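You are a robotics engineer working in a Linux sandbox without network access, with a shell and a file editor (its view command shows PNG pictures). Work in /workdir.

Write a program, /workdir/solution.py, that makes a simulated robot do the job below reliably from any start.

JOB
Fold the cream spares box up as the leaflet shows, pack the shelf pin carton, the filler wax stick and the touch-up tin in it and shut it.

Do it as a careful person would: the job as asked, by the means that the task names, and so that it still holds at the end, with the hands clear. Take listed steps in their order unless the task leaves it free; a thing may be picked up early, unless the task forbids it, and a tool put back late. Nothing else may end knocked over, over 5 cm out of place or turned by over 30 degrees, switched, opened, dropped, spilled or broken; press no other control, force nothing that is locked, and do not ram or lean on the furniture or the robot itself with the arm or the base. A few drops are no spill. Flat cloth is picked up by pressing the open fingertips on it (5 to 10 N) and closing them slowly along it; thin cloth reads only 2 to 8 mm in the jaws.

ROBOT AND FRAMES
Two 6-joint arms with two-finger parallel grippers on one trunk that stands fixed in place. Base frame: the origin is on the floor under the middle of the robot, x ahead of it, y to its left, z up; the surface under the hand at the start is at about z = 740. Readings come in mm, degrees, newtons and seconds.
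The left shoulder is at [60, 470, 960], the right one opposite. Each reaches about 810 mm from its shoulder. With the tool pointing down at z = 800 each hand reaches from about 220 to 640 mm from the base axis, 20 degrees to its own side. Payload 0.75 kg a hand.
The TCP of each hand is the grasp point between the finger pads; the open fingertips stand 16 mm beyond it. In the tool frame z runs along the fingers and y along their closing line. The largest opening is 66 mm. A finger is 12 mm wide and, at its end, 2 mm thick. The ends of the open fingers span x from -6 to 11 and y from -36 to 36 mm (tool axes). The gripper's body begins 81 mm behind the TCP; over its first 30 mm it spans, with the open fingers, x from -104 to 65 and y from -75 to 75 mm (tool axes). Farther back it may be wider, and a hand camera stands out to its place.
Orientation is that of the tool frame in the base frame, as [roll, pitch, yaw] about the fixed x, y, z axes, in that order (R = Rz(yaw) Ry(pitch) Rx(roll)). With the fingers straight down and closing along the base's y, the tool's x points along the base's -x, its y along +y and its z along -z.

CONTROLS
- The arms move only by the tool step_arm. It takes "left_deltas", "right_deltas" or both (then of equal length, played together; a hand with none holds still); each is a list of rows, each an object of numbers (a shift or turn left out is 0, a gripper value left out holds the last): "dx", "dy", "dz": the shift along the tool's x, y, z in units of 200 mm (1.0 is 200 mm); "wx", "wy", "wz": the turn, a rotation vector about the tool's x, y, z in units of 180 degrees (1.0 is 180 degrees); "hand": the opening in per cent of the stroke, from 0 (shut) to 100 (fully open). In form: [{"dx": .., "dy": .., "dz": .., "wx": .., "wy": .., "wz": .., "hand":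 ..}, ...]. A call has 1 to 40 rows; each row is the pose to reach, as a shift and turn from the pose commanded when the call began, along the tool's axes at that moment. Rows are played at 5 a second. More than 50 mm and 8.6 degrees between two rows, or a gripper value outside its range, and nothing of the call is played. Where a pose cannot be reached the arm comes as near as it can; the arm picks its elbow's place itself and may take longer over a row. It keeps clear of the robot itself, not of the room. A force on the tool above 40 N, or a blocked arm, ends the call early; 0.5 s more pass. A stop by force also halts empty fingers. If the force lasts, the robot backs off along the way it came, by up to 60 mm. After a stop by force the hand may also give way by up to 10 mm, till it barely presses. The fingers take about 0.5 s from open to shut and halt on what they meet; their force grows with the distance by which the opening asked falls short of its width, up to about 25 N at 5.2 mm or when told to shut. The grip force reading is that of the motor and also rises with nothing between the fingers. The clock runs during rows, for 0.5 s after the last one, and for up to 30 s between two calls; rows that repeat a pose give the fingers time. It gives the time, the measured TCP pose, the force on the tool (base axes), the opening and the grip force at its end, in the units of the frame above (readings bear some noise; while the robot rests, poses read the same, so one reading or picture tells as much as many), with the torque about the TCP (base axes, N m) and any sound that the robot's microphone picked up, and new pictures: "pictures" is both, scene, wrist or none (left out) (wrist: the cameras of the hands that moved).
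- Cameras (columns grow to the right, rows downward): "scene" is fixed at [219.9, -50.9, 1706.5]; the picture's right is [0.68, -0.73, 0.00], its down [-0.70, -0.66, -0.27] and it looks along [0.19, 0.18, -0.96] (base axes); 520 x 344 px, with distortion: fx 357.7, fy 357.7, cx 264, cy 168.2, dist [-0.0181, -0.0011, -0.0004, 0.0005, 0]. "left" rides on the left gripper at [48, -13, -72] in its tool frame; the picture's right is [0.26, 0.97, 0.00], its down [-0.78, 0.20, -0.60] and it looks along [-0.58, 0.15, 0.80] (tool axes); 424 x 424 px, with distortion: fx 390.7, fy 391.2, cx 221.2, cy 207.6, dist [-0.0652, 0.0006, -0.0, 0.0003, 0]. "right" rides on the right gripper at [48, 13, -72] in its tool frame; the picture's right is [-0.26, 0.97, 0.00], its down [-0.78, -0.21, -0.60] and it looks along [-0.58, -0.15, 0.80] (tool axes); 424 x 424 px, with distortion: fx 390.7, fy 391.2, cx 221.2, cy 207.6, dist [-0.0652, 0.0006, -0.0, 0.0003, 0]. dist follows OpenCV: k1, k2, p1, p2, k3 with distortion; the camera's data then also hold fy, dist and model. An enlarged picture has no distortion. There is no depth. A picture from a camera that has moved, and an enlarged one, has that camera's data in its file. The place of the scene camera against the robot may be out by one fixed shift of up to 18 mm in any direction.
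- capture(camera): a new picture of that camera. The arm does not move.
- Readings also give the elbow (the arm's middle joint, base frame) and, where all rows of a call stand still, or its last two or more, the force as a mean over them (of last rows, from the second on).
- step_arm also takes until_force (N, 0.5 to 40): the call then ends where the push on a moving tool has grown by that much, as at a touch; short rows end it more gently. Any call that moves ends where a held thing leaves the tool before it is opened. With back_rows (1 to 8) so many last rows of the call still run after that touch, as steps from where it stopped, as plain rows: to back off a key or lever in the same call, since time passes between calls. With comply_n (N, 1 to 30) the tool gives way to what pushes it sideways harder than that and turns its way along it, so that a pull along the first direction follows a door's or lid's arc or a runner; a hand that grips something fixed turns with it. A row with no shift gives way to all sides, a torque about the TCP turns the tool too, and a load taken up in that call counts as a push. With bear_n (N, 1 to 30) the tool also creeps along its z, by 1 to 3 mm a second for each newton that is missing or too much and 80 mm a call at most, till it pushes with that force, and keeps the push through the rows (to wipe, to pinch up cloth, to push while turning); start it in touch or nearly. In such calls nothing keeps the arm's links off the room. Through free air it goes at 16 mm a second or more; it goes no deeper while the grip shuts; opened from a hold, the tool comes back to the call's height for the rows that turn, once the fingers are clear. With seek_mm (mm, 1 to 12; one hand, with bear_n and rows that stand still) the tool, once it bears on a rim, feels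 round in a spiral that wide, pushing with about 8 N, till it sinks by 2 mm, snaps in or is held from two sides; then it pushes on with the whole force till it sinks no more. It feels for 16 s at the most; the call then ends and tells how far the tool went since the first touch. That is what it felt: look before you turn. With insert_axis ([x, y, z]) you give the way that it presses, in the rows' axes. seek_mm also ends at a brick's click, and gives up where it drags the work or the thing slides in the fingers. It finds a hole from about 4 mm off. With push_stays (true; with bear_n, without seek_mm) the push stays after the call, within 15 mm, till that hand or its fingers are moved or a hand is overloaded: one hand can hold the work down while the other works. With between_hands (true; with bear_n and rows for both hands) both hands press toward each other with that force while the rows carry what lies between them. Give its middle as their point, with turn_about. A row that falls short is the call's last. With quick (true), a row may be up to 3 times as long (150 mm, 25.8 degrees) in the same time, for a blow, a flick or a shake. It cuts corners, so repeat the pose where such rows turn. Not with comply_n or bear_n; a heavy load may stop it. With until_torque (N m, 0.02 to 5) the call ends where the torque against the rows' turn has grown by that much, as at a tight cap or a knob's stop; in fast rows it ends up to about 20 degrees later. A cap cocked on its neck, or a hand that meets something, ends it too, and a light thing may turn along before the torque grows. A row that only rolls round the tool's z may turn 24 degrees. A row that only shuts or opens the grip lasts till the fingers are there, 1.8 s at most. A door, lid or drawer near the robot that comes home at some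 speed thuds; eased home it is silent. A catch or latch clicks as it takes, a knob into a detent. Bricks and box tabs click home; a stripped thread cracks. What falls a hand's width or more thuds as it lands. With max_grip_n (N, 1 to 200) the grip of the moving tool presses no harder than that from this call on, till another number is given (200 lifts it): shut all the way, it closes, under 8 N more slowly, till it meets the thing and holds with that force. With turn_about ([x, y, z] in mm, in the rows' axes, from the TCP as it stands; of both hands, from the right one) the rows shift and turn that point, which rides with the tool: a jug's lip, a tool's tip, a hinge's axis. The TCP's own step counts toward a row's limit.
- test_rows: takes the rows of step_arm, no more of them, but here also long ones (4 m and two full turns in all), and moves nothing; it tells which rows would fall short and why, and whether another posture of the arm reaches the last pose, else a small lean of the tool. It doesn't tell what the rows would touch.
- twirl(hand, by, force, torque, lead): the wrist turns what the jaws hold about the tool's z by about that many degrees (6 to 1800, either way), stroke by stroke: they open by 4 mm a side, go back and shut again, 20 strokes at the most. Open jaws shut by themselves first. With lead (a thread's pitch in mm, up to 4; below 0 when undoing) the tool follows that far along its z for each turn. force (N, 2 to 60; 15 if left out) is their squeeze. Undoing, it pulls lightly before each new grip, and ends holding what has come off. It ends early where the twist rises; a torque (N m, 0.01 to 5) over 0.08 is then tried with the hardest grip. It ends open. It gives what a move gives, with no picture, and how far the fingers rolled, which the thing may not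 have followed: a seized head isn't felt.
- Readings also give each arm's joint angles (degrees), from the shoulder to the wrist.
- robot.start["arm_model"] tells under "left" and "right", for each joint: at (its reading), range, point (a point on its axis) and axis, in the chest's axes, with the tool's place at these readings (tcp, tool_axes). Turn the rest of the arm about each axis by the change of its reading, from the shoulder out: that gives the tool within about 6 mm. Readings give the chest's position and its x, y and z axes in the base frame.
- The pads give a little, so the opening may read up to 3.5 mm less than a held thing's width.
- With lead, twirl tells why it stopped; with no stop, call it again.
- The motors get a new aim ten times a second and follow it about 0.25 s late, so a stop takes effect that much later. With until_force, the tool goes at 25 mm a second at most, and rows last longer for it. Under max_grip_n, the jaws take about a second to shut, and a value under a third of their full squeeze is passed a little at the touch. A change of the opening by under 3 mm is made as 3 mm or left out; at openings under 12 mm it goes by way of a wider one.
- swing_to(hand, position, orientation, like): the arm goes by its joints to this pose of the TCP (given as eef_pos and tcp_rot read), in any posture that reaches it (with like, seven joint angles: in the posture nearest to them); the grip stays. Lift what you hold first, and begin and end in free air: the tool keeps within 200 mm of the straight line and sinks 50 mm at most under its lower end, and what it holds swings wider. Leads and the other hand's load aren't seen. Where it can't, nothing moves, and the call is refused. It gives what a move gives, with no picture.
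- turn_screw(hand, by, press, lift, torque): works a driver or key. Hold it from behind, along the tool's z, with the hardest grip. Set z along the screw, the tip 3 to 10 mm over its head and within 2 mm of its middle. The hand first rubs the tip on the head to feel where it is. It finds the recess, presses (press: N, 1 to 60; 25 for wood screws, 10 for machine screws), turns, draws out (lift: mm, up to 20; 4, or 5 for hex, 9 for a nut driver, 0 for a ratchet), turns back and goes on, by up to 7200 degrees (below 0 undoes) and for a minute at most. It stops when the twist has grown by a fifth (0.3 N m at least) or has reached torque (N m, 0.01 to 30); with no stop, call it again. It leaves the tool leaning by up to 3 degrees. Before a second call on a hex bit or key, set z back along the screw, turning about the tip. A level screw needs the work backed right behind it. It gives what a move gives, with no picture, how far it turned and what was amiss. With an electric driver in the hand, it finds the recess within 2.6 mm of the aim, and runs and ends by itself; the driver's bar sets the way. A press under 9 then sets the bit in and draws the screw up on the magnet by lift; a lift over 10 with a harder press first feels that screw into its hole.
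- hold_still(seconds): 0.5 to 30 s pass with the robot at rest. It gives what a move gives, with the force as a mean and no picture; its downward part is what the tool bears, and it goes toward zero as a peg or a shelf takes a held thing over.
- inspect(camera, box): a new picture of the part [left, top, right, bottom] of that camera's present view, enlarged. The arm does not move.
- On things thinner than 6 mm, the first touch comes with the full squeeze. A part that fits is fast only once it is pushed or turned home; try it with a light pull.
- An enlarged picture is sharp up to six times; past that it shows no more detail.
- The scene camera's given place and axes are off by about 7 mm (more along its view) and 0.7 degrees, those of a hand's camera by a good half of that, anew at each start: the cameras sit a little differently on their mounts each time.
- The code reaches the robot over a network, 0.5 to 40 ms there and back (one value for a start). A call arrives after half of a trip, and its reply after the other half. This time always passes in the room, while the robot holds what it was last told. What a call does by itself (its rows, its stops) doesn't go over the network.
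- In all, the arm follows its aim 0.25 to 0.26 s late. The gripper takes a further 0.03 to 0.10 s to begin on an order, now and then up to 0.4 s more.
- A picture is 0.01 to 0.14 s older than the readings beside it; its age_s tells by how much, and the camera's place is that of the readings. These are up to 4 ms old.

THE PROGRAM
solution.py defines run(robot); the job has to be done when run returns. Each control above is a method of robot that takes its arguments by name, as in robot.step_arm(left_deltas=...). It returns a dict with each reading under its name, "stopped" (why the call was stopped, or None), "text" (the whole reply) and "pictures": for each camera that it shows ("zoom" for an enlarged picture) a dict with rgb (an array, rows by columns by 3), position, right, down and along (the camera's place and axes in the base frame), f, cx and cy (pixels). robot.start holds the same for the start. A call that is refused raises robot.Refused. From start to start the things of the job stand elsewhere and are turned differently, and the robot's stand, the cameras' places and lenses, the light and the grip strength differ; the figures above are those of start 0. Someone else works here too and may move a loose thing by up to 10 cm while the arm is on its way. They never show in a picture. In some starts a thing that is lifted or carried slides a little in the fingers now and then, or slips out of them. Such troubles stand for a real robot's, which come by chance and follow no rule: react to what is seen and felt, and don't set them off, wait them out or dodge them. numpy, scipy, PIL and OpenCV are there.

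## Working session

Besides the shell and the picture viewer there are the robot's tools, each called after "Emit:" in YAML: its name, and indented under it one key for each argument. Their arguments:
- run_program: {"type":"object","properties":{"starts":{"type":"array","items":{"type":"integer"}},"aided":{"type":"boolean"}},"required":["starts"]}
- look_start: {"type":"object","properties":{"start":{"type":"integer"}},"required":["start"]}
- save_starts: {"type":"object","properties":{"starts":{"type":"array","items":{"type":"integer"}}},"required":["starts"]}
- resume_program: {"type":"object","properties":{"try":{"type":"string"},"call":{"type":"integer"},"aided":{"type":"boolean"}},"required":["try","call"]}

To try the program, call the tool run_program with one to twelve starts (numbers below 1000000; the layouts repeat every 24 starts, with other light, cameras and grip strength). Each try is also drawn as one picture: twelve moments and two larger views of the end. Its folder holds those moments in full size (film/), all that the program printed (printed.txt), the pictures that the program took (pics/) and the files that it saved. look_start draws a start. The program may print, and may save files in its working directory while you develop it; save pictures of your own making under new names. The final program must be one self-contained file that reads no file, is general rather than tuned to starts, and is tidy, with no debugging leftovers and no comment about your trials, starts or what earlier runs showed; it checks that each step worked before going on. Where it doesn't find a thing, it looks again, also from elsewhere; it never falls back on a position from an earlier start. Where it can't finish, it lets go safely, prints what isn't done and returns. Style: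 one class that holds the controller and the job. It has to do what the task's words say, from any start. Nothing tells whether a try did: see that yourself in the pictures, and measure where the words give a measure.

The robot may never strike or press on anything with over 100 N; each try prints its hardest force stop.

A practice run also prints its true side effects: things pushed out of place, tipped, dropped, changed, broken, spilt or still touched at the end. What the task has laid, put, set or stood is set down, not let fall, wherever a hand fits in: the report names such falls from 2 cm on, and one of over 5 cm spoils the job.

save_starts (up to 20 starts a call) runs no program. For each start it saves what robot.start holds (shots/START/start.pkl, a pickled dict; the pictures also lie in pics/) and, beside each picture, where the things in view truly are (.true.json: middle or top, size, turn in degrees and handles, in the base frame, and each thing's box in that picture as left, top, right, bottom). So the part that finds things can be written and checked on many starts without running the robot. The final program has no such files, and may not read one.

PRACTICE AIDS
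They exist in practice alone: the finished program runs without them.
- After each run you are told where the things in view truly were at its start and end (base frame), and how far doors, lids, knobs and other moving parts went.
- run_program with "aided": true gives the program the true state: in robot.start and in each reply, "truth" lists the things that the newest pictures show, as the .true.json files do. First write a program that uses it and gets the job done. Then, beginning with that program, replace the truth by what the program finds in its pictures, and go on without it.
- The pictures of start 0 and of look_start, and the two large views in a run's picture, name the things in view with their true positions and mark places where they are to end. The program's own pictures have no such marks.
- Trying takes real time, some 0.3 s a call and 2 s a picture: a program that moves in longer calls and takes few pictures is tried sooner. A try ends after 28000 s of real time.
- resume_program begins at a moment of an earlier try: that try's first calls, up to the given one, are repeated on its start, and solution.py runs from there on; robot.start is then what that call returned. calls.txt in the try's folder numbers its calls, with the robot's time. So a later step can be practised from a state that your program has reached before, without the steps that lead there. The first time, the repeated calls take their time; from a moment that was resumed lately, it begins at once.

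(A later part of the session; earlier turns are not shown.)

```bash
cd /workdir && wc -l dev/*.py solution.py && cat solution.py
```

```text
  445 dev/core.py
  152 dev/fold.py
   57 dev/harness.py
  125 dev/lib.py
   92 dev/model.py
   20 dev/mont.py
   66 dev/motion.py
   47 dev/vis.py
   19 solution.py
 1023 total
import sys,os; sys.path.insert(0,'/workdir/dev')
from harness import *
from fold import *
class J(Harness,Fold):
    def locate(s): s.truth('locate'); s.box=s.true_box.copy()
    def angle(s,name): return s.ang().get(SHORT[name])
    def go(s):
        if not s.resumed: s.survey(); s.truth(); s.checkpoint('cal')
        s.drag_to(290,(115,80)); s.locate()
        s.crease_back_ear('left'); s.checkpoint('ear1')
        s.crease_back_ear('right'); s.checkpoint('ear2')
        s.crease_back_wall(); s.locate(); s.checkpoint('back')
        s.drag_to(385,(150,0)); s.locate(); s.checkpoint('drag')
        s.crease_front_wall(); s.checkpoint('front')
        s.unpress('right'); s.press('right',vec(110,20,CARD),lean('right',10,50)); s.locate()
        s.crease_front_ear('left'); s.unpress('right');s.press('left',vec(-130,20,CARD),lean('left',10,50)); s.locate()
        s.crease_front_ear('right'); s.checkpoint('ears')
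def run(robot):
    j=J(robot); j.main(j.go)
```

```bash
cd /workdir && cat dev/core.py
```

```text
import cv2
import numpy as np
from scipy.ndimage import map_coordinates
from scipy.optimize import least_squares
from scipy.spatial.transform import Rotation

inv = np.linalg.inv
norm = np.linalg.norm
SIDE = {"left": -1, "right": 1}
TABLE = 740.0
CARD = 2.8
X, Y, Z = np.eye(3)


def vec(*values):
    return np.array(values, float)


def unit(v):
    return np.asarray(v, float) / norm(v)


def turn(axis, degrees):
    x, y, z = unit(axis)
    k = np.array([[0, -z, y], [z, 0, -x], [-y, x, 0]])
    a = np.radians(degrees)
    return np.eye(3) + np.sin(a) * k + (1 - np.cos(a)) * k @ k


def rotvec(matrix):
    return Rotation.from_matrix(matrix).as_rotvec(degrees=True)


def axes(z, x):
    """The rotation with this z axis whose x axis lies nearest to x."""
    z = unit(z)
    x = unit(np.asarray(x, float) - z * np.dot(x, z))
    return np.c_[x, np.cross(z, x), z]


def pose(position=(0, 0, 0), rotation=np.eye(3)):
    t = np.eye(4)
    t[:3, :3], t[:3, 3] = rotation, position
    return t


def apply(t, points):
    return np.asarray(points, float) @ t[:3, :3].T + t[:3, 3]


def nudge(t, step):
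    """t shifted (mm) and turned (degrees) in its own axes."""
    return t @ pose(step[:3], Rotation.from_rotvec(step[3:], degrees=True).as_matrix())


def blend(a, b, share):
    spin = Rotation.from_rotvec(share * rotvec(a[:3, :3].T @ b[:3, :3]), degrees=True)
    return pose(a[:3, 3] + share * (b[:3, 3] - a[:3, 3]), a[:3, :3] @ spin.as_matrix())


# ---- arm
TIP = pose((2.95, 0, 16.5))
FLANGE = np.array([[0, 0, 1], [0, 1, 0], [-1, 0, 0.0]])
UPPER, FORE, HAND = vec(59.55, 0, 300), 300.0, 199.7
JOINT_LOW = vec(-175, -104, 2, -175, -105, -175)
JOINT_HIGH = vec(175, 70, 178, 175, 126, 175)
SAG = vec(0, 0.16, 0.18, 0.9, 0.55, 0)
STICTION = vec(0.24, 0.1, 0.16, 0.12, 0.14, 0.33)
LOAD_STICTION = vec(0, 0.095, 0.085, 0, 0, 0)
SOFTNESS = vec(0.67, 0.235, 0.225, 0.8, 0.62, 4.0)


def shoulder(hand):
    return vec(60, -470 * SIDE[hand], 960)


def linkage(hand, joints):
    """The TCP's pose, and a point and the axis of each joint."""
    g = SIDE[hand]
    s = shoulder(hand)
    r1 = turn(Z, g * joints[0])
    r2 = r1 @ turn(Y, joints[1])
    r3 = r2 @ turn(Y, joints[2] - 90)
    r4 = r3 @ turn(X, g * joints[3])
    r5 = r4 @ turn(Y, joints[4])
    r6 = r5 @ turn(X, g * joints[5])
    elbow = s + r2 @ UPPER
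    wrist = elbow + FORE * r3[:, 0]
    return (pose(wrist + HAND * r6[:, 0], r6 @ FLANGE),
            np.array([s, s, elbow, wrist, wrist, wrist]),
            np.array([g * Z, r1[:, 1], r1[:, 1], g * r3[:, 0], r4[:, 1], g * r5[:, 0]]))


def forward(hand, joints):
    return linkage(hand, joints)[0]


def stretch(hand, tcp):
    return norm(tcp[:3, 3] - HAND * tcp[:3, 2] - shoulder(hand))


def solve(hand, tcp, near=None):
    """Joint angles for a TCP pose: the wrist posture nearest to near, else bent forward."""
    g = SIDE[hand]
    w = tcp[:3, 3] - HAND * tcp[:3, 2] - shoulder(hand)
    upper, crank = norm(UPPER), np.arctan2(UPPER[0], UPPER[2])
    bend = np.arccos(np.clip((w @ w - upper ** 2 - FORE ** 2) / (2 * upper * FORE), -1, 1))
    lean = np.arctan2(norm(w[:2]), w[2]) - np.arctan2(FORE * np.sin(bend), upper + FORE * np.cos(bend))
    q1, q2, q3 = np.degrees([np.arctan2(w[1], w[0]), lean - crank, bend + crank])
    m = (turn(Z, q1) @ turn(Y, q2 + q3 - 90)).T @ tcp[:3, :3] @ FLANGE.T
    options = [np.r_[g * q1, q2, q3, np.degrees([g * np.arctan2(f * m[1, 0], -f * m[2, 0]),
                                                 f * np.arccos(np.clip(m[0, 0], -1, 1)),
                                                 g * np.arctan2(f * m[0, 1], f * m[0, 2])])] for f in (1, -1)]
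    if near is None:
        return options[0]
    return min(options, key=lambda q: norm((q - near + 180) % 360 - 180))


def weight_torque(hand, joints):
    """The torque that the arm's own weight puts on each joint."""
    tcp, points, joint_axes = linkage(hand, joints)
    torque = np.zeros(6)
    for mass, centre, count in ((0.75, apply(tcp, (-12, 0, -125)), 6), (0.75, (points[2] + points[3]) / 2, 3),
                                (0.8, 0.3 * points[1] + 0.7 * points[2], 2)):
        torque[:count] += (joint_axes * np.cross(centre - points, -9.81e-3 * mass * Z)).sum(1)[:count]
    return torque


# ---- blank
HALF_OUTLINE = [
    (5.5, -106), (9, -109.5), (10.7, -115), (91, -115), (91, -113.3), (115.5, -111.5), (140.3, -97.5), (140.3, -61),
    (136.5, -57.5), (136.5, -55.6), (155.5, -55.6), (155.5, -51.6), (220.7, -48.4), (220.7, -38.7), (223.7, -37),
    (223.7, -19.7), (220.7, -18), (220.7, 18), (223.7, 19.7), (223.7, 37), (220.7, 38.7), (220.7, 48.4), (155.5, 51.6),
    (155.5, 55.6), (136.5, 55.6), (136.5, 57.5), (140.3, 61), (140.3, 97.5), (115.5, 111.5), (91, 113.3), (91, 119.5),
    (100, 123.5), (108, 129.5), (116.5, 138), (125, 149), (134.4, 162.5), (134.4, 195.3), (83, 213.5), (83, 220.3),
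    (77.8, 220.3), (77.8, 253), (76.5, 261), (71.5, 269), (64, 273.8), (56, 275.2)]
OUTLINE = np.array(HALF_OUTLINE + [(-u, v) for u, v in HALF_OUTLINE[::-1]])
SLOTS = [np.array([(u - 2.3, v - 11.3), (u - 2.3, v + 11.3), (u + 2.3, v + 11.3), (u + 2.3, v - 11.3)])
         for u in (-87, 87) for v in (-28.3, 28.3)]


def edge_samples(polygons, height, step=3.0):
    """Rows of (point, tangent, direction toward the dark side) along the polygons' longer edges."""
    rows = []
    for polygon in polygons:
        for a, b in zip(polygon, np.roll(polygon, -1, 0)):
            length = norm(b - a)
            if length < 7 or abs(a[0]) > 222:
                continue
            t = (b - a) / length
            count = max(int((length - 2) / step), 1)
            for s in 1.5 + (np.arange(count) + 0.5) / count * (length - 3):
                rows.append([[*(a + s * t), height], [*t, 0], [t[1], -t[0], 0]])
    return np.array(rows)


BLANK_EDGES = edge_samples([OUTLINE] + SLOTS, CARD)


def finger_corner(opening, finger, depth, across, outer):
    """A point on one of a finger's four long edges, depth mm behind its end, in the tool frame."""
    return vec(2.95 + across * (5.1 + 0.264 * depth),
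               finger * (opening / 2 + 0.16 + (1.1 + 0.225 * depth if outer else 0.052 * depth)), 16.5 - depth)


def finger_edges(opening):
    rows = []
    for finger in (-1, 1):
        for across, outer, dark in ((-1, False, X), (1, True, -finger * Y)):
            for depth in np.linspace(2, 22, 8):
                point = finger_corner(opening, finger, depth, across, outer)
                rows.append([point, unit(finger_corner(opening, finger, 0, across, outer) - point), dark])
        rows += [[finger_corner(opening, finger, 0, across, False), X, -Z] for across in np.linspace(-0.7, 0.7, 5)]
    return np.array(rows)


# ---- pictures
def camera_pose(picture):
    return pose(picture["position"], axes(picture["along"], picture["right"]))


def project(picture, camera, points):
    local = apply(inv(camera), points)
    depth = np.maximum(local[..., 2], 1.0)
    x, y = local[..., 0] / depth, local[..., 1] / depth
    if "dist" in picture:
        k1, k2, p1, p2, _ = picture["dist"]
        r = np.minimum(x * x + y * y, 1.5)
        gain = 1 + k1 * r + k2 * r * r
        xy, xx, yy = np.clip([x * y, x * x, y * y], -1.5, 1.5)
        x, y = x * gain + 2 * p1 * xy + p2 * (r + 2 * xx), y * gain + p1 * (r + 2 * yy) + 2 * p2 * xy
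    return np.stack([picture["f"] * x + picture["cx"], picture.get("fy", picture["f"]) * y + picture["cy"]], -1)


def sample(image, pixels, **options):
    return map_coordinates(image, [pixels[..., 1], pixels[..., 0]], **{"order": 1, "mode": "nearest", **options})


def grey(picture, blur=0.8):
    return cv2.GaussianBlur(picture["rgb"][..., 1].astype(np.float32), (0, 0), blur)


def split_level(values):
    """Otsu's threshold, and the contrast between its two classes."""
    level, _ = cv2.threshold(values.astype(np.uint8).reshape(-1, 1), 0, 255, cv2.THRESH_OTSU)
    bright = values > level + 1
    if bright.all() or not bright.any():
        return level, 0.0
    return level, values[bright].mean() - values[~bright].mean()


def find_edges(picture, image, camera, edges, reach, least, hidden=None):
    """For each edge sample: the nearest strong bright-to-dark step, its normal and whether there is one."""
    at = project(picture, camera, edges[:, 0])
    along = project(picture, camera, edges[:, 0] + 0.2 * edges[:, 1]) - at
    normal = np.c_[-along[:, 1], along[:, 0]] / (norm(along, axis=1)[:, None] + 1e-9)
    normal *= np.sign(((project(picture, camera, edges[:, 0] + 0.2 * edges[:, 2]) - at) * normal).sum(1))[:, None]
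    offsets = np.arange(-reach - 1.5, reach + 1.51, 0.5)
    lines = at[:, None] + offsets[None, :, None] * normal[:, None]
    values = sample(image, lines)
    drop, offsets = values[:, :-2] - values[:, 2:], offsets[1:-1]
    hidden = np.zeros(image.shape, np.uint8) if hidden is None else hidden.astype(np.uint8)
    usable = np.where(sample(hidden, lines, order=0, mode="constant", cval=1)[:, 1:-1] > 0, 0, drop)
    row = np.arange(len(edges))
    k = np.clip((usable * (1 - 0.5 * abs(offsets) / (reach + 1))).argmax(1), 2, len(offsets) - 3)
    k += np.stack([drop[row, k - 1], drop[row, k], drop[row, k + 1]], 1).argmax(1) - 1
    a, b, c = drop[row, k - 1], drop[row, k], drop[row, k + 1]
    shift = offsets[k] + 0.5 * np.clip(0.5 * (a - c) / (a - 2 * b + c - 1e-6), -1, 1)
    inside = (at > 3).all(1) & (at < np.array(image.shape[::-1]) - 4).all(1)
    return at + shift[:, None] * normal, normal, inside & (usable[row, k] > least) & (b >= a) & (b >= c)


def refine_camera(picture, camera, edges, hidden, reaches):
    """Camera pose fitted to the edges, its information matrix, and how many and what share of them agree."""
    image = grey(picture)
    _, contrast = split_level(image[~hidden])
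    information, error = np.zeros((6, 6)), np.zeros(0)
    for reach in reaches:
        target, normal, ok = find_edges(picture, image, camera, edges, reach, 0.12 * contrast, hidden)
        if ok.sum() < 20:
            return camera, information, 0, 0.0

        def misfit(c):
            return ((project(picture, c, edges[ok, 0]) - target[ok]) * normal[ok]).sum(1)

        for i in range(4):
            error = misfit(camera)
            slope = np.stack([(misfit(nudge(camera, 0.01 * e)) - error) / 0.01 for e in np.eye(6)], 1)
            weight = 1 / (1 + (error / max(reach / (3 + 2 * i), 0.4)) ** 2)
            information = slope.T @ (slope * weight[:, None])
            camera = nudge(camera, -np.linalg.solve(information + 0.02 * np.eye(6), slope.T @ (weight * error)))
    return camera, information, int((abs(error) < 1).sum()), float((abs(error) < 1).mean())


def aim_camera(picture, camera, hidden):
    """The camera turned so that the flat blank's shape covers what is bright in the picture."""
    image = grey(picture)
    level, _ = split_level(image[~hidden])
    seen = np.where(hidden, 0, np.where(image > level, 1, -1)).astype(np.float32)
    seen = cv2.resize(seen, None, fx=0.25, fy=0.25, interpolation=cv2.INTER_AREA)
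    margin, best = 24, -np.inf
    outline = edge_samples([OUTLINE], CARD)[:, 0]
    for _ in range(2):
        for rolled in [nudge(camera, vec(0, 0, 0, 0, 0, roll)) for roll in (-6, -3, 0, 3, 6)]:
            shape = -np.ones(np.add(seen.shape, 2 * margin), np.float32)
            pixels = np.clip(project(picture, rolled, outline) / 4 + margin, -2000, 2000)
            cv2.fillPoly(shape, [pixels.round().astype(np.int32)], 1)
            _, score, _, at = cv2.minMaxLoc(cv2.matchTemplate(shape, seen, cv2.TM_CCORR))
            if score > best:
                pan, tilt = np.degrees(4 * (np.array(at) - margin) / picture["f"])
                best, camera = score, nudge(rolled, vec(0, 0, 0, -tilt, pan, 0))
    return camera


def top_view(picture, camera, frame, low, high, step):
    """The picture laid out on the xy plane of frame: rows run along its y, columns along its x."""
    x, y = np.meshgrid(np.arange(low[0], high[0], step), np.arange(low[1], high[1], step))
    pixels = project(picture, camera, apply(frame, np.stack([x, y, 0 * x], -1))).astype(np.float32)
    return cv2.remap(picture["rgb"], pixels[..., 0], pixels[..., 1], cv2.INTER_LINEAR)


class Failed(Exception):
    """A step of the job did not work."""


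class Core:
    def __init__(self, robot):
        self.robot = robot
        self.readings = robot.start
        self.aim = {hand: self.read_tcp(hand) for hand in SIDE}
        self.offset = {hand: np.zeros(6) for hand in SIDE}
        self.goal = {hand: self.aim[hand] @ TIP for hand in SIDE}
        self.drag = {hand: np.zeros(6) for hand in SIDE}
        self.push = {hand: np.zeros(3) for hand in SIDE}
        self.grip = {hand: 66.0 for hand in SIDE}
        self.mount = {}
        self.scene_fix = np.eye(4)
        self.box = np.eye(4)

    def log(self, *a):
        pass

    # ---- readings
    def call(self, control, **arguments):
        reply = getattr(self.robot, control)(**arguments)
        if "left_eef_pos" in reply:
            self.readings = reply
        return reply

    def read_tcp(self, hand):
        rotation = Rotation.from_euler("xyz", self.readings[hand + "_tcp_rot"], degrees=True)
        return pose(self.readings[hand + "_eef_pos"], rotation.as_matrix())

    def joints(self, hand):
        return solve(hand, self.read_tcp(hand), np.delete(self.readings[hand + "_joint angles"], 2))

    def tcp(self, hand):
        return forward(hand, self.joints(hand) + self.offset[hand])

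    def tip(self, hand):
        """Where the fingertips truly are, in the box's frame."""
        return inv(self.box) @ self.tcp(hand) @ TIP

    def opening(self, hand):
        return self.readings[hand + "_gripper_width"]

    def look(self, camera, window=None):
        if window is None:
            return self.call("capture", camera=camera)["pictures"][camera]
        return self.call("inspect", camera=camera, box=[int(v) for v in window])["pictures"]["zoom"]

    # ---- motion
    def swing(self, hand, tip):
        """By the joints to a fingertip pose in the base frame."""
        joints = solve(hand, tip @ inv(TIP))
        aim = forward(hand, joints - self.offset[hand] - SAG * weight_torque(hand, joints))
        self.call("swing_to", hand=hand, position=aim[:3, 3].tolist(), like=np.insert(joints, 2, 0).tolist(),
                  orientation=Rotation.from_matrix(aim[:3, :3]).as_euler("xyz", degrees=True).tolist())
        self.aim[hand], self.goal[hand], self.drag[hand] = aim, tip, np.zeros(6)

    def park_pose(self, hand):
        return pose((330, -430 * SIDE[hand], 980), axes(-Z, -X))

    # ---- finding the blank
    def find_blank(self):
        picture = self.look("scene")
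        camera = self.scene_fix @ camera_pose(picture)
        step, low, high, half = 4.0, vec(-200, -700), vec(950, 700), 80
        view = top_view(picture, camera, pose((0, 0, TABLE + CARD)), low, high, step)[..., 1].astype(np.float32)
        best = -np.inf
        for yaw in range(-180, 180, 3):
            shape = np.zeros((2 * half + 1, 2 * half + 1), np.float32)
            cv2.fillPoly(shape, [(OUTLINE @ turn(Z, yaw)[:2, :2].T / step + half).round().astype(np.int32)], 1)
            rim = cv2.dilate(shape, np.ones((9, 9))) - shape
            band = shape - cv2.erode(shape, np.ones((9, 9)))
            _, score, _, at = cv2.minMaxLoc(cv2.matchTemplate(view, band / band.sum() - rim / rim.sum(), cv2.TM_CCORR))
            if score > best:
                best, self.box = score, pose((*(low + step * (np.array(at) + half)), TABLE), turn(Z, yaw))
        self.log("blank", best, self.box[:3, 3], rotvec(self.box[:3, :3]))
        return picture

    def survey_poses(self, hand):
        """Fingertip poses from which this hand's camera sees the blank from well-spread directions."""
        g = SIDE[hand]
        for heading, roll, pitch, u, v, distance in ((5, -18, 0, 30, 40, 330), (10, 20, 12, 60, 20, 250),
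                                                     (55, 0, -20, 50, 30, 340), (70, -28, 12, 50, 60, 260),
                                                     (95, 28, 10, 50, 30, 330), (135, 0, 0, 40, 60, 280)):
            for ease in np.linspace(1, 0, 6):
                rotation = turn(Z, g * heading) @ turn(X, g * roll * ease) @ turn(Y, -pitch * ease) @ axes(-Z, -X)
                camera = pose(rotation=rotation) @ inv(TIP) @ self.mount[hand]
                target = apply(self.box, (g * (u + 90 * (1 - ease)), v, 0))
                tip = pose(target - distance * camera[:3, 2] - camera[:3, 3], rotation)
                tip[0, 3] = np.clip(tip[0, 3], 250, 540)
                tip[2, 3] = max(tip[2, 3], TABLE + 90)
                joints = solve(hand, tip @ inv(TIP))
                if 230 < stretch(hand, tip @ inv(TIP)) < 585 and 20 < joints[4] < 120 and abs(joints[5]) < 170:
                    yield tip
                    break

    def calibrate(self):
        """Finds the joints' offsets, the cameras' mounts and the blank's place from pictures of the blank."""
        views, brightest = [], {}
        for hand in SIDE:
            shots = []
            for tip in list(self.survey_poses(hand)):
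                try:
                    self.swing(hand, tip)
                except self.robot.Refused:
                    continue
                shots.append((self.joints(hand), self.look(hand)))
            self.swing(hand, self.park_pose(hand))
            image = np.max([grey(picture) for _, picture in shots], 0)
            level, _ = split_level(np.concatenate([grey(picture) for _, picture in shots]))
            hidden = cv2.dilate((image < 0.6 * level).astype(np.uint8), np.ones((9, 9))) > 0
            brightest[hand] = shots[0][1], image
            for joints, picture in shots:
                camera = aim_camera(picture, inv(self.box) @ camera_pose(picture), hidden)
                camera, information, count, share = refine_camera(picture, camera, BLANK_EDGES, hidden,
                                                                  (30, 20, 12, 8, 5, 3, 3))
                self.log(hand, joints, count, share)
                if count > 100 and share > 0.85:
                    spread = inv(information + 1e-6 * np.eye(6)) + np.diag([0.3, 0.3, 0.3, 0.06, 0.06, 0.06]) ** 2
                    views.append((hand, joints, camera, np.linalg.cholesky(inv(spread)).T))
        box, mounts, fingers = self.box, dict(self.mount), {}
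        edges = finger_edges(66)

        def adopt(x):
            self.box = nudge(box, vec(x[24], x[25], x[27], 0, 0, x[26]))
            for i, hand in enumerate(SIDE):
                self.offset[hand] = x[12 * i:12 * i + 6].copy()
                self.mount[hand] = nudge(mounts[hand], x[12 * i + 6:12 * i + 12])

        def misfit(x):
            adopt(x)
            errors = [x / np.r_[np.tile([1.5, 0.5, 0.7, 3, 3, 3, 6, 6, 8, 0.4, 0.4, 0.4], 2), 30, 30, 5, 1.0]]
            for hand, joints, camera, weight in views:
                gap = inv(self.box @ camera) @ forward(hand, joints + self.offset[hand]) @ self.mount[hand]
                errors.append(weight @ np.r_[gap[:3, 3], rotvec(gap[:3, :3])])
            for hand, (target, normal, ok) in fingers.items():
                seen = project(brightest[hand][0], self.mount[hand], edges[:, 0])
                errors.append(((seen - target) * normal).sum(1)[ok] / 1.5)
            return np.concatenate(errors)

        fit = least_squares(misfit, np.zeros(28), loss="soft_l1", f_scale=2)
        for reach in (14, 4):
            adopt(fit.x)
            for hand, (picture, image) in brightest.items():
                fingers[hand] = find_edges(picture, image, self.mount[hand], edges, reach, 10)
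            fit = least_squares(misfit, fit.x, loss="soft_l1", f_scale=2)
            self.log("cal", fit.cost, fit.x, [f[2].sum() for f in fingers.values()])
        adopt(fit.x)

    def survey(self):
        for hand in SIDE:
            self.mount[hand] = inv(self.read_tcp(hand)) @ camera_pose(self.robot.start["pictures"][hand])
        for hand in SIDE:
            self.swing(hand, self.park_pose(hand))
        picture = self.find_blank()
        rough = inv(self.box) @ camera_pose(picture)
        self.calibrate()
        corners = project(picture, rough, BLANK_EDGES[:, 0])
        zoom = self.look("scene", np.r_[np.maximum(corners.min(0) - 8, 0),
                                        np.minimum(corners.max(0) + 8, picture["rgb"].shape[1::-1])])
        self.scene_zoom, self.scene_rough, self.scene_picture = zoom, rough, picture
        self.scene_fix = self.box @ rough @ inv(camera_pose(picture))
```

```bash
cd /workdir && cat dev/model.py dev/motion.py dev/fold.py dev/harness.py; cat dev/l.sh dev/mont.py
```

```text
from core import *


def flap(parent, hinge, heading, outline):
    """A panel: its parent, its frame when flat (x away from the crease, z inward) and its outline in that frame."""
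    frame = pose((*hinge, CARD / 2), turn(Z, heading))
    corners = apply(inv(frame), [(u, v, CARD / 2) for u, v in outline])
    return parent, frame, corners if cv2.contourArea(corners[:, :2].astype(np.float32), True) > 0 else corners[::-1]


def mirrored(half):
    return half + [(-u, v) for u, v in half[::-1]]


def build_panels():
    panels = {
        "base": flap(None, (0, 0), 0, mirrored([(93.3, -54), (93.3, 54)])),
        "front wall": flap("base", (0, -54), -90, mirrored([(5.5, -106), (10.7, -115), (89.9, -115), (89.9, -54)])),
        "back wall": flap("base", (0, 54), 90, mirrored([(89.9, 54), (89.9, 115)])),
        "lid": flap("back wall", (0, 115), 90, mirrored([(82, 115), (82, 219.4)])),
        "tuck flap": flap("lid", (0, 219.4), 90,
                          mirrored([(77.8, 219.4), (77.8, 253), (76.5, 261), (71.5, 269), (64, 273.8), (56, 275.2)]))}
    ear = [(89.9, 57.5), (136.5, 57.5), (140.3, 61), (140.3, 97.5), (115.5, 111.5), (89.9, 113.3)]
    wing = [(82, 117), (91, 119.5), (100, 123.5), (108, 129.5), (116.5, 138), (125, 149), (134.4, 162.5),
            (134.4, 195.3), (82, 213.8)]
    for side, g in SIDE.items():
        for name, parent, hinge, outline in (
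                ("front ear", "front wall", (89.9, -54), [(u, -v) for u, v in ear]),
                ("back ear", "back wall", (89.9, 54), ear),
                ("lid wing", "lid", (82, 179), wing),
                ("outer wall", "base", (93.3, 0), [(93.3, -55.6), (154.25, -55.6), (154.25, 55.6), (93.3, 55.6)]),
                ("wall top", side + " outer wall", (154.25, 0),
                 [(154.25, -51.6), (161.15, -51.4), (161.15, 51.4), (154.25, 51.6)]),
                ("inner wall", side + " wall top", (161.15, 0),
                 [(161.15, -51.4), (220.7, -48.4), (220.7, 48.4), (161.15, 51.4)])):
            panels[f"{side} {name}"] = flap(parent, (g * hinge[0], hinge[1]), 90 - 90 * g,
                                            [(g * u, v) for u, v in outline])
    return panels


PANELS = build_panels()


def panel_pose(name, angles):
    """A panel's frame in the box's frame, with the creases bent by these angles."""
    parent, flat, _ = PANELS[name]
    if parent is None:
        return flat
    return panel_pose(parent, angles) @ inv(PANELS[parent][1]) @ flat @ pose(rotation=turn(-Y, angles.get(name, 0)))


def panel_length(name):
    return PANELS[name][2][:, 0].max()


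def within(outline, points):
    """Which points lie inside the polygon, seen along z."""
    a, b, p = outline[:, None, :2], np.roll(outline, -1, 0)[:, None, :2], points[None, :, :2]
    spans = (a[..., 1] > p[..., 1]) != (b[..., 1] > p[..., 1])
    crossing = a[..., 0] + (p[..., 1] - a[..., 1]) * (b[..., 0] - a[..., 0]) / (b[..., 1] - a[..., 1] + 1e-9)
    return (spans & (p[..., 0] < crossing)).sum(0) % 2 == 1


def finger_points(opening, depths=(0, 1, 2, 3)):
    """Points on the edges of both fingers at these depths behind their ends, from the fingertips' frame."""
    return np.array([finger_corner(opening + 1.0 * outer, finger, depth, across, outer) - TIP[:3, 3]
                     for finger in (-1, 1) for across in (-1, 1) for outer in (0, 1) for depth in depths])


def touch(edge, rotation, overlap=8.0, face=-1, opening=0.0):
    """The fingertip pose that meets a panel's outer (-1) or inner (1) face, reaching overlap mm past its edge."""
    points = finger_points(opening, (0, overlap))
    local = points @ rotation.T @ edge[:3, :3]
    gap = face * local[:, 2]
    out = np.average(local[:, 0] + points[:, 2], weights=np.exp(gap.min() - gap)) + overlap
    return pose(apply(edge, (-out, 0, face * (CARD / 2 - gap.min()))), rotation)


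def rim(name, along=0.0, angles=None):
    """The frame of a point on a panel's free edge, as a function of its crease's angle."""
    return lambda angle: panel_pose(name, {**(angles or {}), name: angle}) @ pose((panel_length(name), along, 0))


def standing(place, rotation, opening=0.0):
    """The fingertip pose whose lowest point is as high as place."""
    return pose(place - Z * (finger_points(opening) @ rotation[2]).min(), rotation)


def crease_force(name, angle, lever):
    """About how hard a flap pushes back, lever mm from its crease, while it is being folded."""
    outline = PANELS[name][2]
    return 0.0204 * np.ptp(outline[outline[:, 0] < 1, 1]) * (0.45 * angle + 15) / lever
from core import *


def point(heading, elevation, roll=0.0):
    """Tool axes: fingers pointing along heading (degrees from u) and down by elevation; at roll 0 the camera is underneath."""
    return turn(Z, heading) @ turn(Y, elevation - 90) @ axes(-Z, -X) @ turn(Z, roll)


def lean(hand, heading, elevation, roll=0.0):
    """Tool axes as point gives them for the left hand, mirrored for the right."""
    return point(heading, elevation, roll) if hand == "left" else point(180 - heading, elevation, -roll)


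class Motion(Core):
    def play(self, paths, **options):
        """Plays rows of (fingertip pose, push, opening) in the base frame, allowing for the joints' give."""
        count = max(len(path) for path in paths.values())
        for first in range(0, count, 40):
            rows, ends = {}, {}
            for hand, path in paths.items():
                joints = solve(hand, self.goal[hand] @ inv(TIP), self.joints(hand) + self.offset[hand])
                drag, rows[hand + "_deltas"] = self.drag[hand], []
                for i in range(first, min(first + 40, count)):
                    tip, push, grip = path[min(i, len(path) - 1)]
                    before, joints = joints, solve(hand, tip @ inv(TIP), joints)
                    weight = weight_torque(hand, joints)
                    stiction = STICTION + LOAD_STICTION * abs(weight)
                    drag = np.clip(drag + 4 * (joints - before), -stiction, stiction)
                    _, points, joint_axes = linkage(hand, joints)
                    load = (joint_axes * np.cross(tip[:3, 3] - points, push / 1000)).sum(1)
                    aim = forward(hand, joints - self.offset[hand] - SAG * weight + drag + SOFTNESS * load)
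                    step = inv(self.aim[hand]) @ aim
                    values = np.r_[step[:3, 3] / 200, rotvec(step[:3, :3]) / 180, np.clip(grip / 0.66, 0, 100)]
                    rows[hand + "_deltas"].append(dict(zip(("dx", "dy", "dz", "wx", "wy", "wz", "hand"), values.tolist())))
                    ends[hand] = aim, tip, drag, push, grip
            reply = self.call("step_arm", **rows, **options)
            for hand, end in ends.items():
                self.aim[hand], self.goal[hand], self.drag[hand], self.push[hand], self.grip[hand] = end
            if reply["stopped"] or "out of reach" in reply["text"]:
                raise Failed("stopped")
        return reply

    def line(self, hand, *waypoints, speed=150.0, grip=None, push=None):
        """Rows through waypoints in the box's frame; grip and push hold one value for all or one for each."""
        rows = [(self.goal[hand], self.push[hand], self.grip[hand] if grip is None or np.ndim(grip) else grip)]
        pushes = np.broadcast_to(rows[0][1] if push is None else np.array(push) @ self.box[:3, :3].T, (len(waypoints), 3))
        grips = np.broadcast_to(rows[0][2] if grip is None else grip, len(waypoints))
        for waypoint, force, opening in zip(waypoints, pushes, grips):
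            (a, pushed, opened), b = rows[-1], self.box @ waypoint
            count = max(5 * norm(b[:3, 3] - a[:3, 3]) / speed, norm(rotvec(a[:3, :3].T @ b[:3, :3])) / 7,
                        norm(force - pushed) / 2.5, 1)
            for share in np.linspace(0, 1, int(np.ceil(count - 1e-6)) + 1)[1:]:
                rows.append((blend(a, b, share), pushed + share * (force - pushed), opened + share * (opening - opened)))
        return rows[1:]

    def move(self, hand, *waypoints, speed=150.0, grip=None, push=None, **options):
        return self.play({hand: self.line(hand, *waypoints, speed=speed, grip=grip, push=push)}, **options)

    def at(self, hand):
        return inv(self.box) @ self.goal[hand]

    def shift(self, hand, step=(0, 0, 0), **options):
        return self.move(hand, pose(step) @ self.at(hand), **options)

    def wait(self, seconds):
        self.call("hold_still", seconds=seconds)
from motion import *
from model import *

OTHER = {"left": "right", "right": "left"}


class Fold(Motion):
    def hover(self, hand, tip, height=110):
        """Rises, then swings to a place above this pose."""
        now = self.at(hand)
        if now[2, 3] < height - 5:
            self.shift(hand, (height - now[2, 3]) * Z)
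        self.swing(hand, self.box @ pose((*tip[:2, 3], height), tip[:3, :3]))

    def press(self, hand, place, rotation, force=15.0):
        """Holds the card down with the shut fingertips."""
        tip = standing(place, rotation)
        self.hover(hand, tip)
        self.move(hand, pose(10 * Z) @ tip, grip=0)
        self.move(hand, tip, tip, speed=20, push=[0 * Z, -force * Z])

    def unpress(self, hand):
        self.move(hand, self.at(hand), pose(10 * Z) @ self.at(hand), push=0 * Z, speed=40)

    def drag_to(self, x, spot):
        """Slides the blank under both hands till it lies square, x mm ahead of the robot."""
        target = pose((x, 0, self.box[2, 3]), turn(Z, -90))
        tips = {}
        for hand, g in SIDE.items():
            rotation = self.box[:3, :3].T @ target[:3, :3] @ lean(hand, 20, 60)
            self.press(hand, vec(g * spot[0], spot[1], CARD), rotation, 3)
            tips[hand] = self.at(hand)
        gap = inv(self.box) @ target
        count = int(max(norm(apply(gap, tip[:3, 3]) - tip[:3, 3]) for tip in tips.values()) / 12) + 2
        paths = {}
        for hand, tip in tips.items():
            way = [pose(apply(blend(np.eye(4), gap, s), tip[:3, 3]), tip[:3, :3]) for s in np.linspace(0, 1, count)]
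            pull = 2.5 * unit(way[-1][:3, 3] - way[-2][:3, 3])
            paths[hand] = self.line(hand, *way, way[-1], push=pull - 3 * Z)
        self.play(paths)
        self.play({hand: self.line(hand, self.at(hand), pose(15 * Z) @ self.at(hand), push=0 * Z) for hand in SIDE})
        self.box = target

    def pry(self, hand, edge, rotation, opening, top=45, force=10.0):
        """Raises a flat flap by friction on its edge; edge(angle) is the frame of that edge, x outward."""
        points = finger_points(opening) @ rotation.T
        points = points[points[:, 2] < points[:, 2].min() + CARD]
        ahead = points @ edge(0)[:3, 0]
        contact = points[ahead < ahead.min() + 0.3].mean(0)
        contact[2] = points[:, 2].min() + CARD / 2

        def place(angle, out, up=0.0):
            return pose(apply(edge(angle), (out, 0, 0)) - contact + up * Z, rotation)

        self.move(hand, place(0, 10, 25), place(0, 8, 7), grip=opening)
        self.move(hand, place(0, 5, 1), place(0, 3), speed=15)
        sink = np.clip(self.tip(hand)[2, 3] - place(0, 3)[2, 3], -0.5, 2.5)
        self.move(hand, place(0, -1.5, -sink), speed=12)
        self.shift(hand, push=-force * edge(0)[:3, 0])
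        self.log("pry", sink, self.tip(hand)[:3, 3] - place(0, 0)[:3, 3])
        angles = np.linspace(0, top, int(top / 8) + 1)[1:]
        self.move(hand, *[place(a, -1.5) for a in angles], push=[-force * edge(a)[:3, 0] for a in angles])
        overshoot = (place(top, 0) - self.tip(hand))[:3, 3] @ edge(top)[:3, 0]
        self.log("pry over", overshoot, self.tip(hand)[:3, 3] - place(top, 0)[:3, 3])
        self.truth()
        self.move(hand, place(top, 0), place(top, 12), push=0 * Z, speed=40)
        return overshoot < 5

    def sweep(self, hand, name, edge, rotation, start, top, dwell=8.0):
        """Folds a raised flap on to top with the shut fingertips, holds it there and lets it spring back."""
        lever = panel_length(name) - 9

        def place(angle, out=0.0):
            tip = touch(edge(angle) @ pose(out * X), rotation(angle), 10)
            tip[2, 3] = max(tip[2, 3], standing(Z, rotation(angle))[2, 3])
            return tip

        def force(angle, share=1.0):
            return edge(angle)[:3, :3] @ vec(-3 if angle < 50 else 0, 0, crease_force(name, angle, lever)) * share

        self.move(hand, place(start - 6, 18), grip=0)
        self.move(hand, place(start - 6), place(start), speed=50)
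        angles = np.linspace(start, top, int((top - start) / 9) + 1)
        self.move(hand, *map(place, angles), push=[force(a) for a in angles])
        self.truth("top")
        self.state("top", hand)
        self.wait(dwell)
        angles = np.linspace(top, 0.45 * top, int(top / 20) + 1)
        self.move(hand, *map(place, angles), push=[force(a, max(2 * a / top - 1.3, 0)) for a in angles])
        self.truth("sprung")

    def raise_flap(self, hand, name, edge, rotation, opening, top=45):
        self.hover(hand, pose(edge(0)[:3, 3], rotation), 80)
        for _ in range(3):
            self.locate()
            if self.pry(hand, edge, rotation, opening, top):
                return
        raise Failed(f"the {name} would not lift")

    def crease_back_ear(self, hand):
        name, holder = hand + " back ear", OTHER[hand]
        edge, rotation = rim(name, 25 * SIDE[hand]), lean(hand, 0, 70, -90)
        self.press(holder, vec(55 * SIDE[holder], 80, CARD), lean(holder, 30, 70) if hand == "right" else lean(holder, 10, 55))
        self.raise_flap(hand, name, edge, rotation, 25)
        self.sweep(hand, name, edge, lambda a: lean(hand, 0, 60, -90), self.angle(name), 170)
        self.unpress(holder)

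    def ear_grip(self, wall, tilt):
        ear = panel_pose("right back ear", {"back wall": wall, "right back ear": 90})
        return pose(apply(ear, (36, 27, 0)), turn(X, tilt) @ axes(-Z, Y))

    def lift_back_wall(self, top, tilt):
        """Stands the back wall up by its right ear, and keeps hold of it."""
        start = self.angle("back wall")
        tip = self.ear_grip(start, tilt)
        self.hover("right", pose(-70 * tip[:3, 2]) @ tip)
        self.move("right", pose(-35 * tip[:3, 2]) @ tip, grip=36)
        self.move("right", tip, speed=60)
        self.state("ear", "right")
        self.shift("right", grip=0)
        angles = np.linspace(start, top, int((top - start) / 7) + 1)
        tips = [self.ear_grip(a, tilt) for a in angles]
        self.move("right", *tips, push=[crease_force("back wall", a, 45) * unit(np.cross(X, tip[:3, 3] - 54 * Y))
                                        for a, tip in zip(angles, tips)])
        self.truth("raised")
        self.state("raised", "right")

    def crease_back_wall(self):
        self.press("left", vec(-10, 20, CARD), lean("left", 0, 50))
        self.locate()
        self.lift_back_wall(72, 5)
        self.wait(5)
        self.move("right", *[self.ear_grip(a, 5) for a in (64, 56, 48, 40)], push=0 * Z)
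        self.shift("right", grip=30)
        self.unpress("left")

    def crease_front_wall(self):
        edge = rim("front wall", -25)
        self.press("right", vec(-10, 44, CARD), lean("right", 0, 45))
        self.raise_flap("left", "front wall", edge, turn(Y, -12) @ point(90, 85, 0), 0, 64)
        self.sweep("left", "front wall", rim("front wall", -40), lambda a: lean("left", 15, 50, -90), self.angle("front wall"), 174)

    def crease_front_ear(self, hand):
        name = hand + " front ear"
        edge = rim(name, -18 * SIDE[hand], {"front wall": 90})

        def rotation(angle):
            return turn(np.cross(edge(angle)[:3, 2], Z), 22) @ lean(hand, 45, 90)

        self.hover(hand, touch(edge(-15), rotation(-6)), 90)
        self.sweep(hand, name, edge, rotation, -5, 172)
        self.shift(hand, 70 * Z)
import pickle, time, os, glob, traceback
import numpy as np
from lib import true_box
from core import *
SHORT={'back wall':'BW','front wall':'FW','left back ear':'LBE','left front ear':'LFE','right back ear':'RBE','right front ear':'RFE','left inner wall':'LI','right inner wall':'RI','left wall top':'LT','right wall top':'RT','left outer wall':'LO','right outer wall':'RO','lid':'LID','tuck flap':'TUCK','left lid wing':'LW','right lid wing':'RW'}
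class Harness:
    """Mixin: logging, checkpoints."""
    def __init__(s,robot):
        s._f=open('log.txt','w'); s._t0=time.time(); s._rec=[]; s._moves=[]; s.n=0; s._truth=robot.start.get('truth')
        super().__init__(robot)
        s.resumed=None
        if robot.start.get('clock',0)>0:
            key=s._key(robot.start); fs=sorted(glob.glob(f'/workdir/runs/*/ck_*_{key}.pkl'))
            if not fs:
                st=os.getcwd().split('_start')[-1].split('_')[0]
                al=glob.glob(f'/workdir/runs/*_start{st}*/ck_*.pkl'); fs=sorted(al,key=lambda f:(-round(abs(float(f.split('_')[-2])-robot.start['clock']),0),f))
            s.__dict__.update(pickle.load(open(fs[-1],'rb'))); s.resumed=fs[-1].split('/')[-1].split('_')[2]; s.log('resumed',fs[-1],key)
    def _key(s,r): return f"{r['clock']:.1f}_{round(r['left_eef_pos'][0])}"
    def log(s,*a):
        np.set_printoptions(precision=1,suppress=True,linewidth=250)
        print(f"[{s.n} {s.readings.get('clock',0):.0f}s]",*[round(float(x),2) if isinstance(x,(float,np.floating)) else x for x in a],file=s._f,flush=True)
    def call(s,control,**k):
        try: r=super().call(control,**k)
        except s.robot.Refused as e: s.n+=1; s.log('REFUSED',control,e); raise
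        s.n+=1
        if r.get('stopped'): s.log('STOPPED',r['stopped'])
        ex=[l for l in r['text'].split('\n') if not l.startswith(('left_','right_','chest','clock','taken')) and 'times; it has' not in l and 'joints allow' not in l]
        if ex: s.log('  text:',ex)
        if r.get('truth'): s._truth=r['truth']
        for c,p in (r.get('pictures') or {}).items():
            s._rec.append(dict(n=s.n,cam=k.get('camera',c),pic=p,truth=r.get('truth'),read={a:b for a,b in s.readings.items() if a not in('pictures','text','truth','arm_model')},box=s.box.copy(),offset=dict(s.offset),mount=dict(s.mount),scene_fix=s.scene_fix.copy(),tag=getattr(s,'tag',None)))
        return r
    def play(s,*a,**k):
        r=super().play(*a,**k); s._moves.append(dict(n=s.n,aim=dict(s.aim),goal=dict(s.goal),drag=dict(s.drag),offset=dict(s.offset),tag=getattr(s,'tag',None),read={a:b for a,b in s.readings.items() if a not in('pictures','text','truth','arm_model')})); return r
    def truth(s,tag=''):
        t=s._truth
        if not t: return
        ang={SHORT[x['name'][17:]]:x['now'] for x in t if 'now' in x}
        b=[x for x in t if x['name']=='cream spares box']; D=None
        if b:
            TB=true_box(t,all(abs(a)<2 for a in ang.values()))
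            if not hasattr(s,'gauge'): s.gauge=s.box@inv(TB)
            D=inv(s.box)@s.gauge@TB; s.true_box=s.gauge@TB
        s.log('TRUTH',tag,' '.join(f'{k}={v:.0f}' for k,v in sorted(ang.items()) if abs(v)>.5),*([] if D is None else ['| box err',D[:2,3],rotvec(D[:3,:3])[2],'tilt',b[0]['tilt'],'z',b[0]['centre'][2]]))
        return ang
    def ang(s): return {SHORT[x['name'][17:]]:x['now'] for x in s._truth if 'now' in x}
    def state(s,tag,*hands):
        for h in hands or SIDE:
            T=s.tip(h); G=inv(s.box)@s.goal[h]
            s.log(tag,h[0],'tip',T[:3,3],'err',T[:3,3]-G[:3,3],'rot',rotvec(T[:3,:3]@G[:3,:3].T),'F',s.box[:3,:3].T@s.readings[h+'_force'],'w',s.opening(h))
    def checkpoint(s,name):
        r=s.call('hold_still',seconds=0.5)
        pickle.dump({k:v for k,v in s.__dict__.items() if not k.startswith('_') and k not in('robot','readings')},open(f'ck_{s.n}_{name}_{s._key(r)}.pkl','wb')); s.log('CHECKPOINT',name,s.n)
    def main(s,f):
        try: f()
        except Exception as e: s.log(traceback.format_exc(limit=-3) if not isinstance(e,Failed) else 'FAILED '+str(e)+' '+str([f'{x.name}:{x.lineno}' for x in traceback.extract_tb(e.__traceback__)]))
        pickle.dump(s._rec,open('rec.pkl','wb')); pickle.dump(s._moves,open('moves.pkl','wb')); s.log('real time',time.time()-s._t0)
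#!/bin/bash
N=$(ls /workdir/runs | tail -1 | cut -c1-3); for D in $(ls -dv /workdir/runs/${3:-$N}_*); do echo == $D; grep -E "${2:-.}" $D/log.txt | cut -c1-${1:-220}; done
import sys,glob
from PIL import Image,ImageDraw
# mont.py run cols scale [ids...]  -> tmp/a.png
run=sorted(glob.glob(f'/workdir/runs/{sys.argv[1]}*'))[-1]; cols=int(sys.argv[2]); sc=float(sys.argv[3])
fs=sorted(f for f in glob.glob(run+'/pics/*.png') if '/000_' not in f)
if len(sys.argv)>4:
    sel=[]
    for a in sys.argv[4:]:
        if ':' in a: sel+=fs[slice(*[int(x) if x else None for x in a.split(':')])]
        else: sel+=[f for f in fs if f.split('/')[-1].startswith(a.zfill(3)+'_')]
    fs=sel
ims=[Image.open(f).convert('RGB') for f in fs]
w=int(max(i.width for i in ims)*sc); h=int(max(i.height for i in ims)*sc)
W=Image.new('RGB',(w*cols,h*((len(ims)+cols-1)//cols)))
for k,(f,i) in enumerate(zip(fs,ims)):
    if i.width==i.height: i=i.rotate(180)
    i=i.point(lambda v:int(255*(v/255)**0.75))
    i=i.resize((int(i.width*sc),int(i.height*sc)),Image.LANCZOS); ImageDraw.Draw(i).text((3,3),f.split('/')[-1][:-4],fill=(0,255,0))
    W.paste(i,((k%cols)*w,(k//cols)*h))
W.save('/workdir/tmp/a.png'); print(run,len(ims),W.size)
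```

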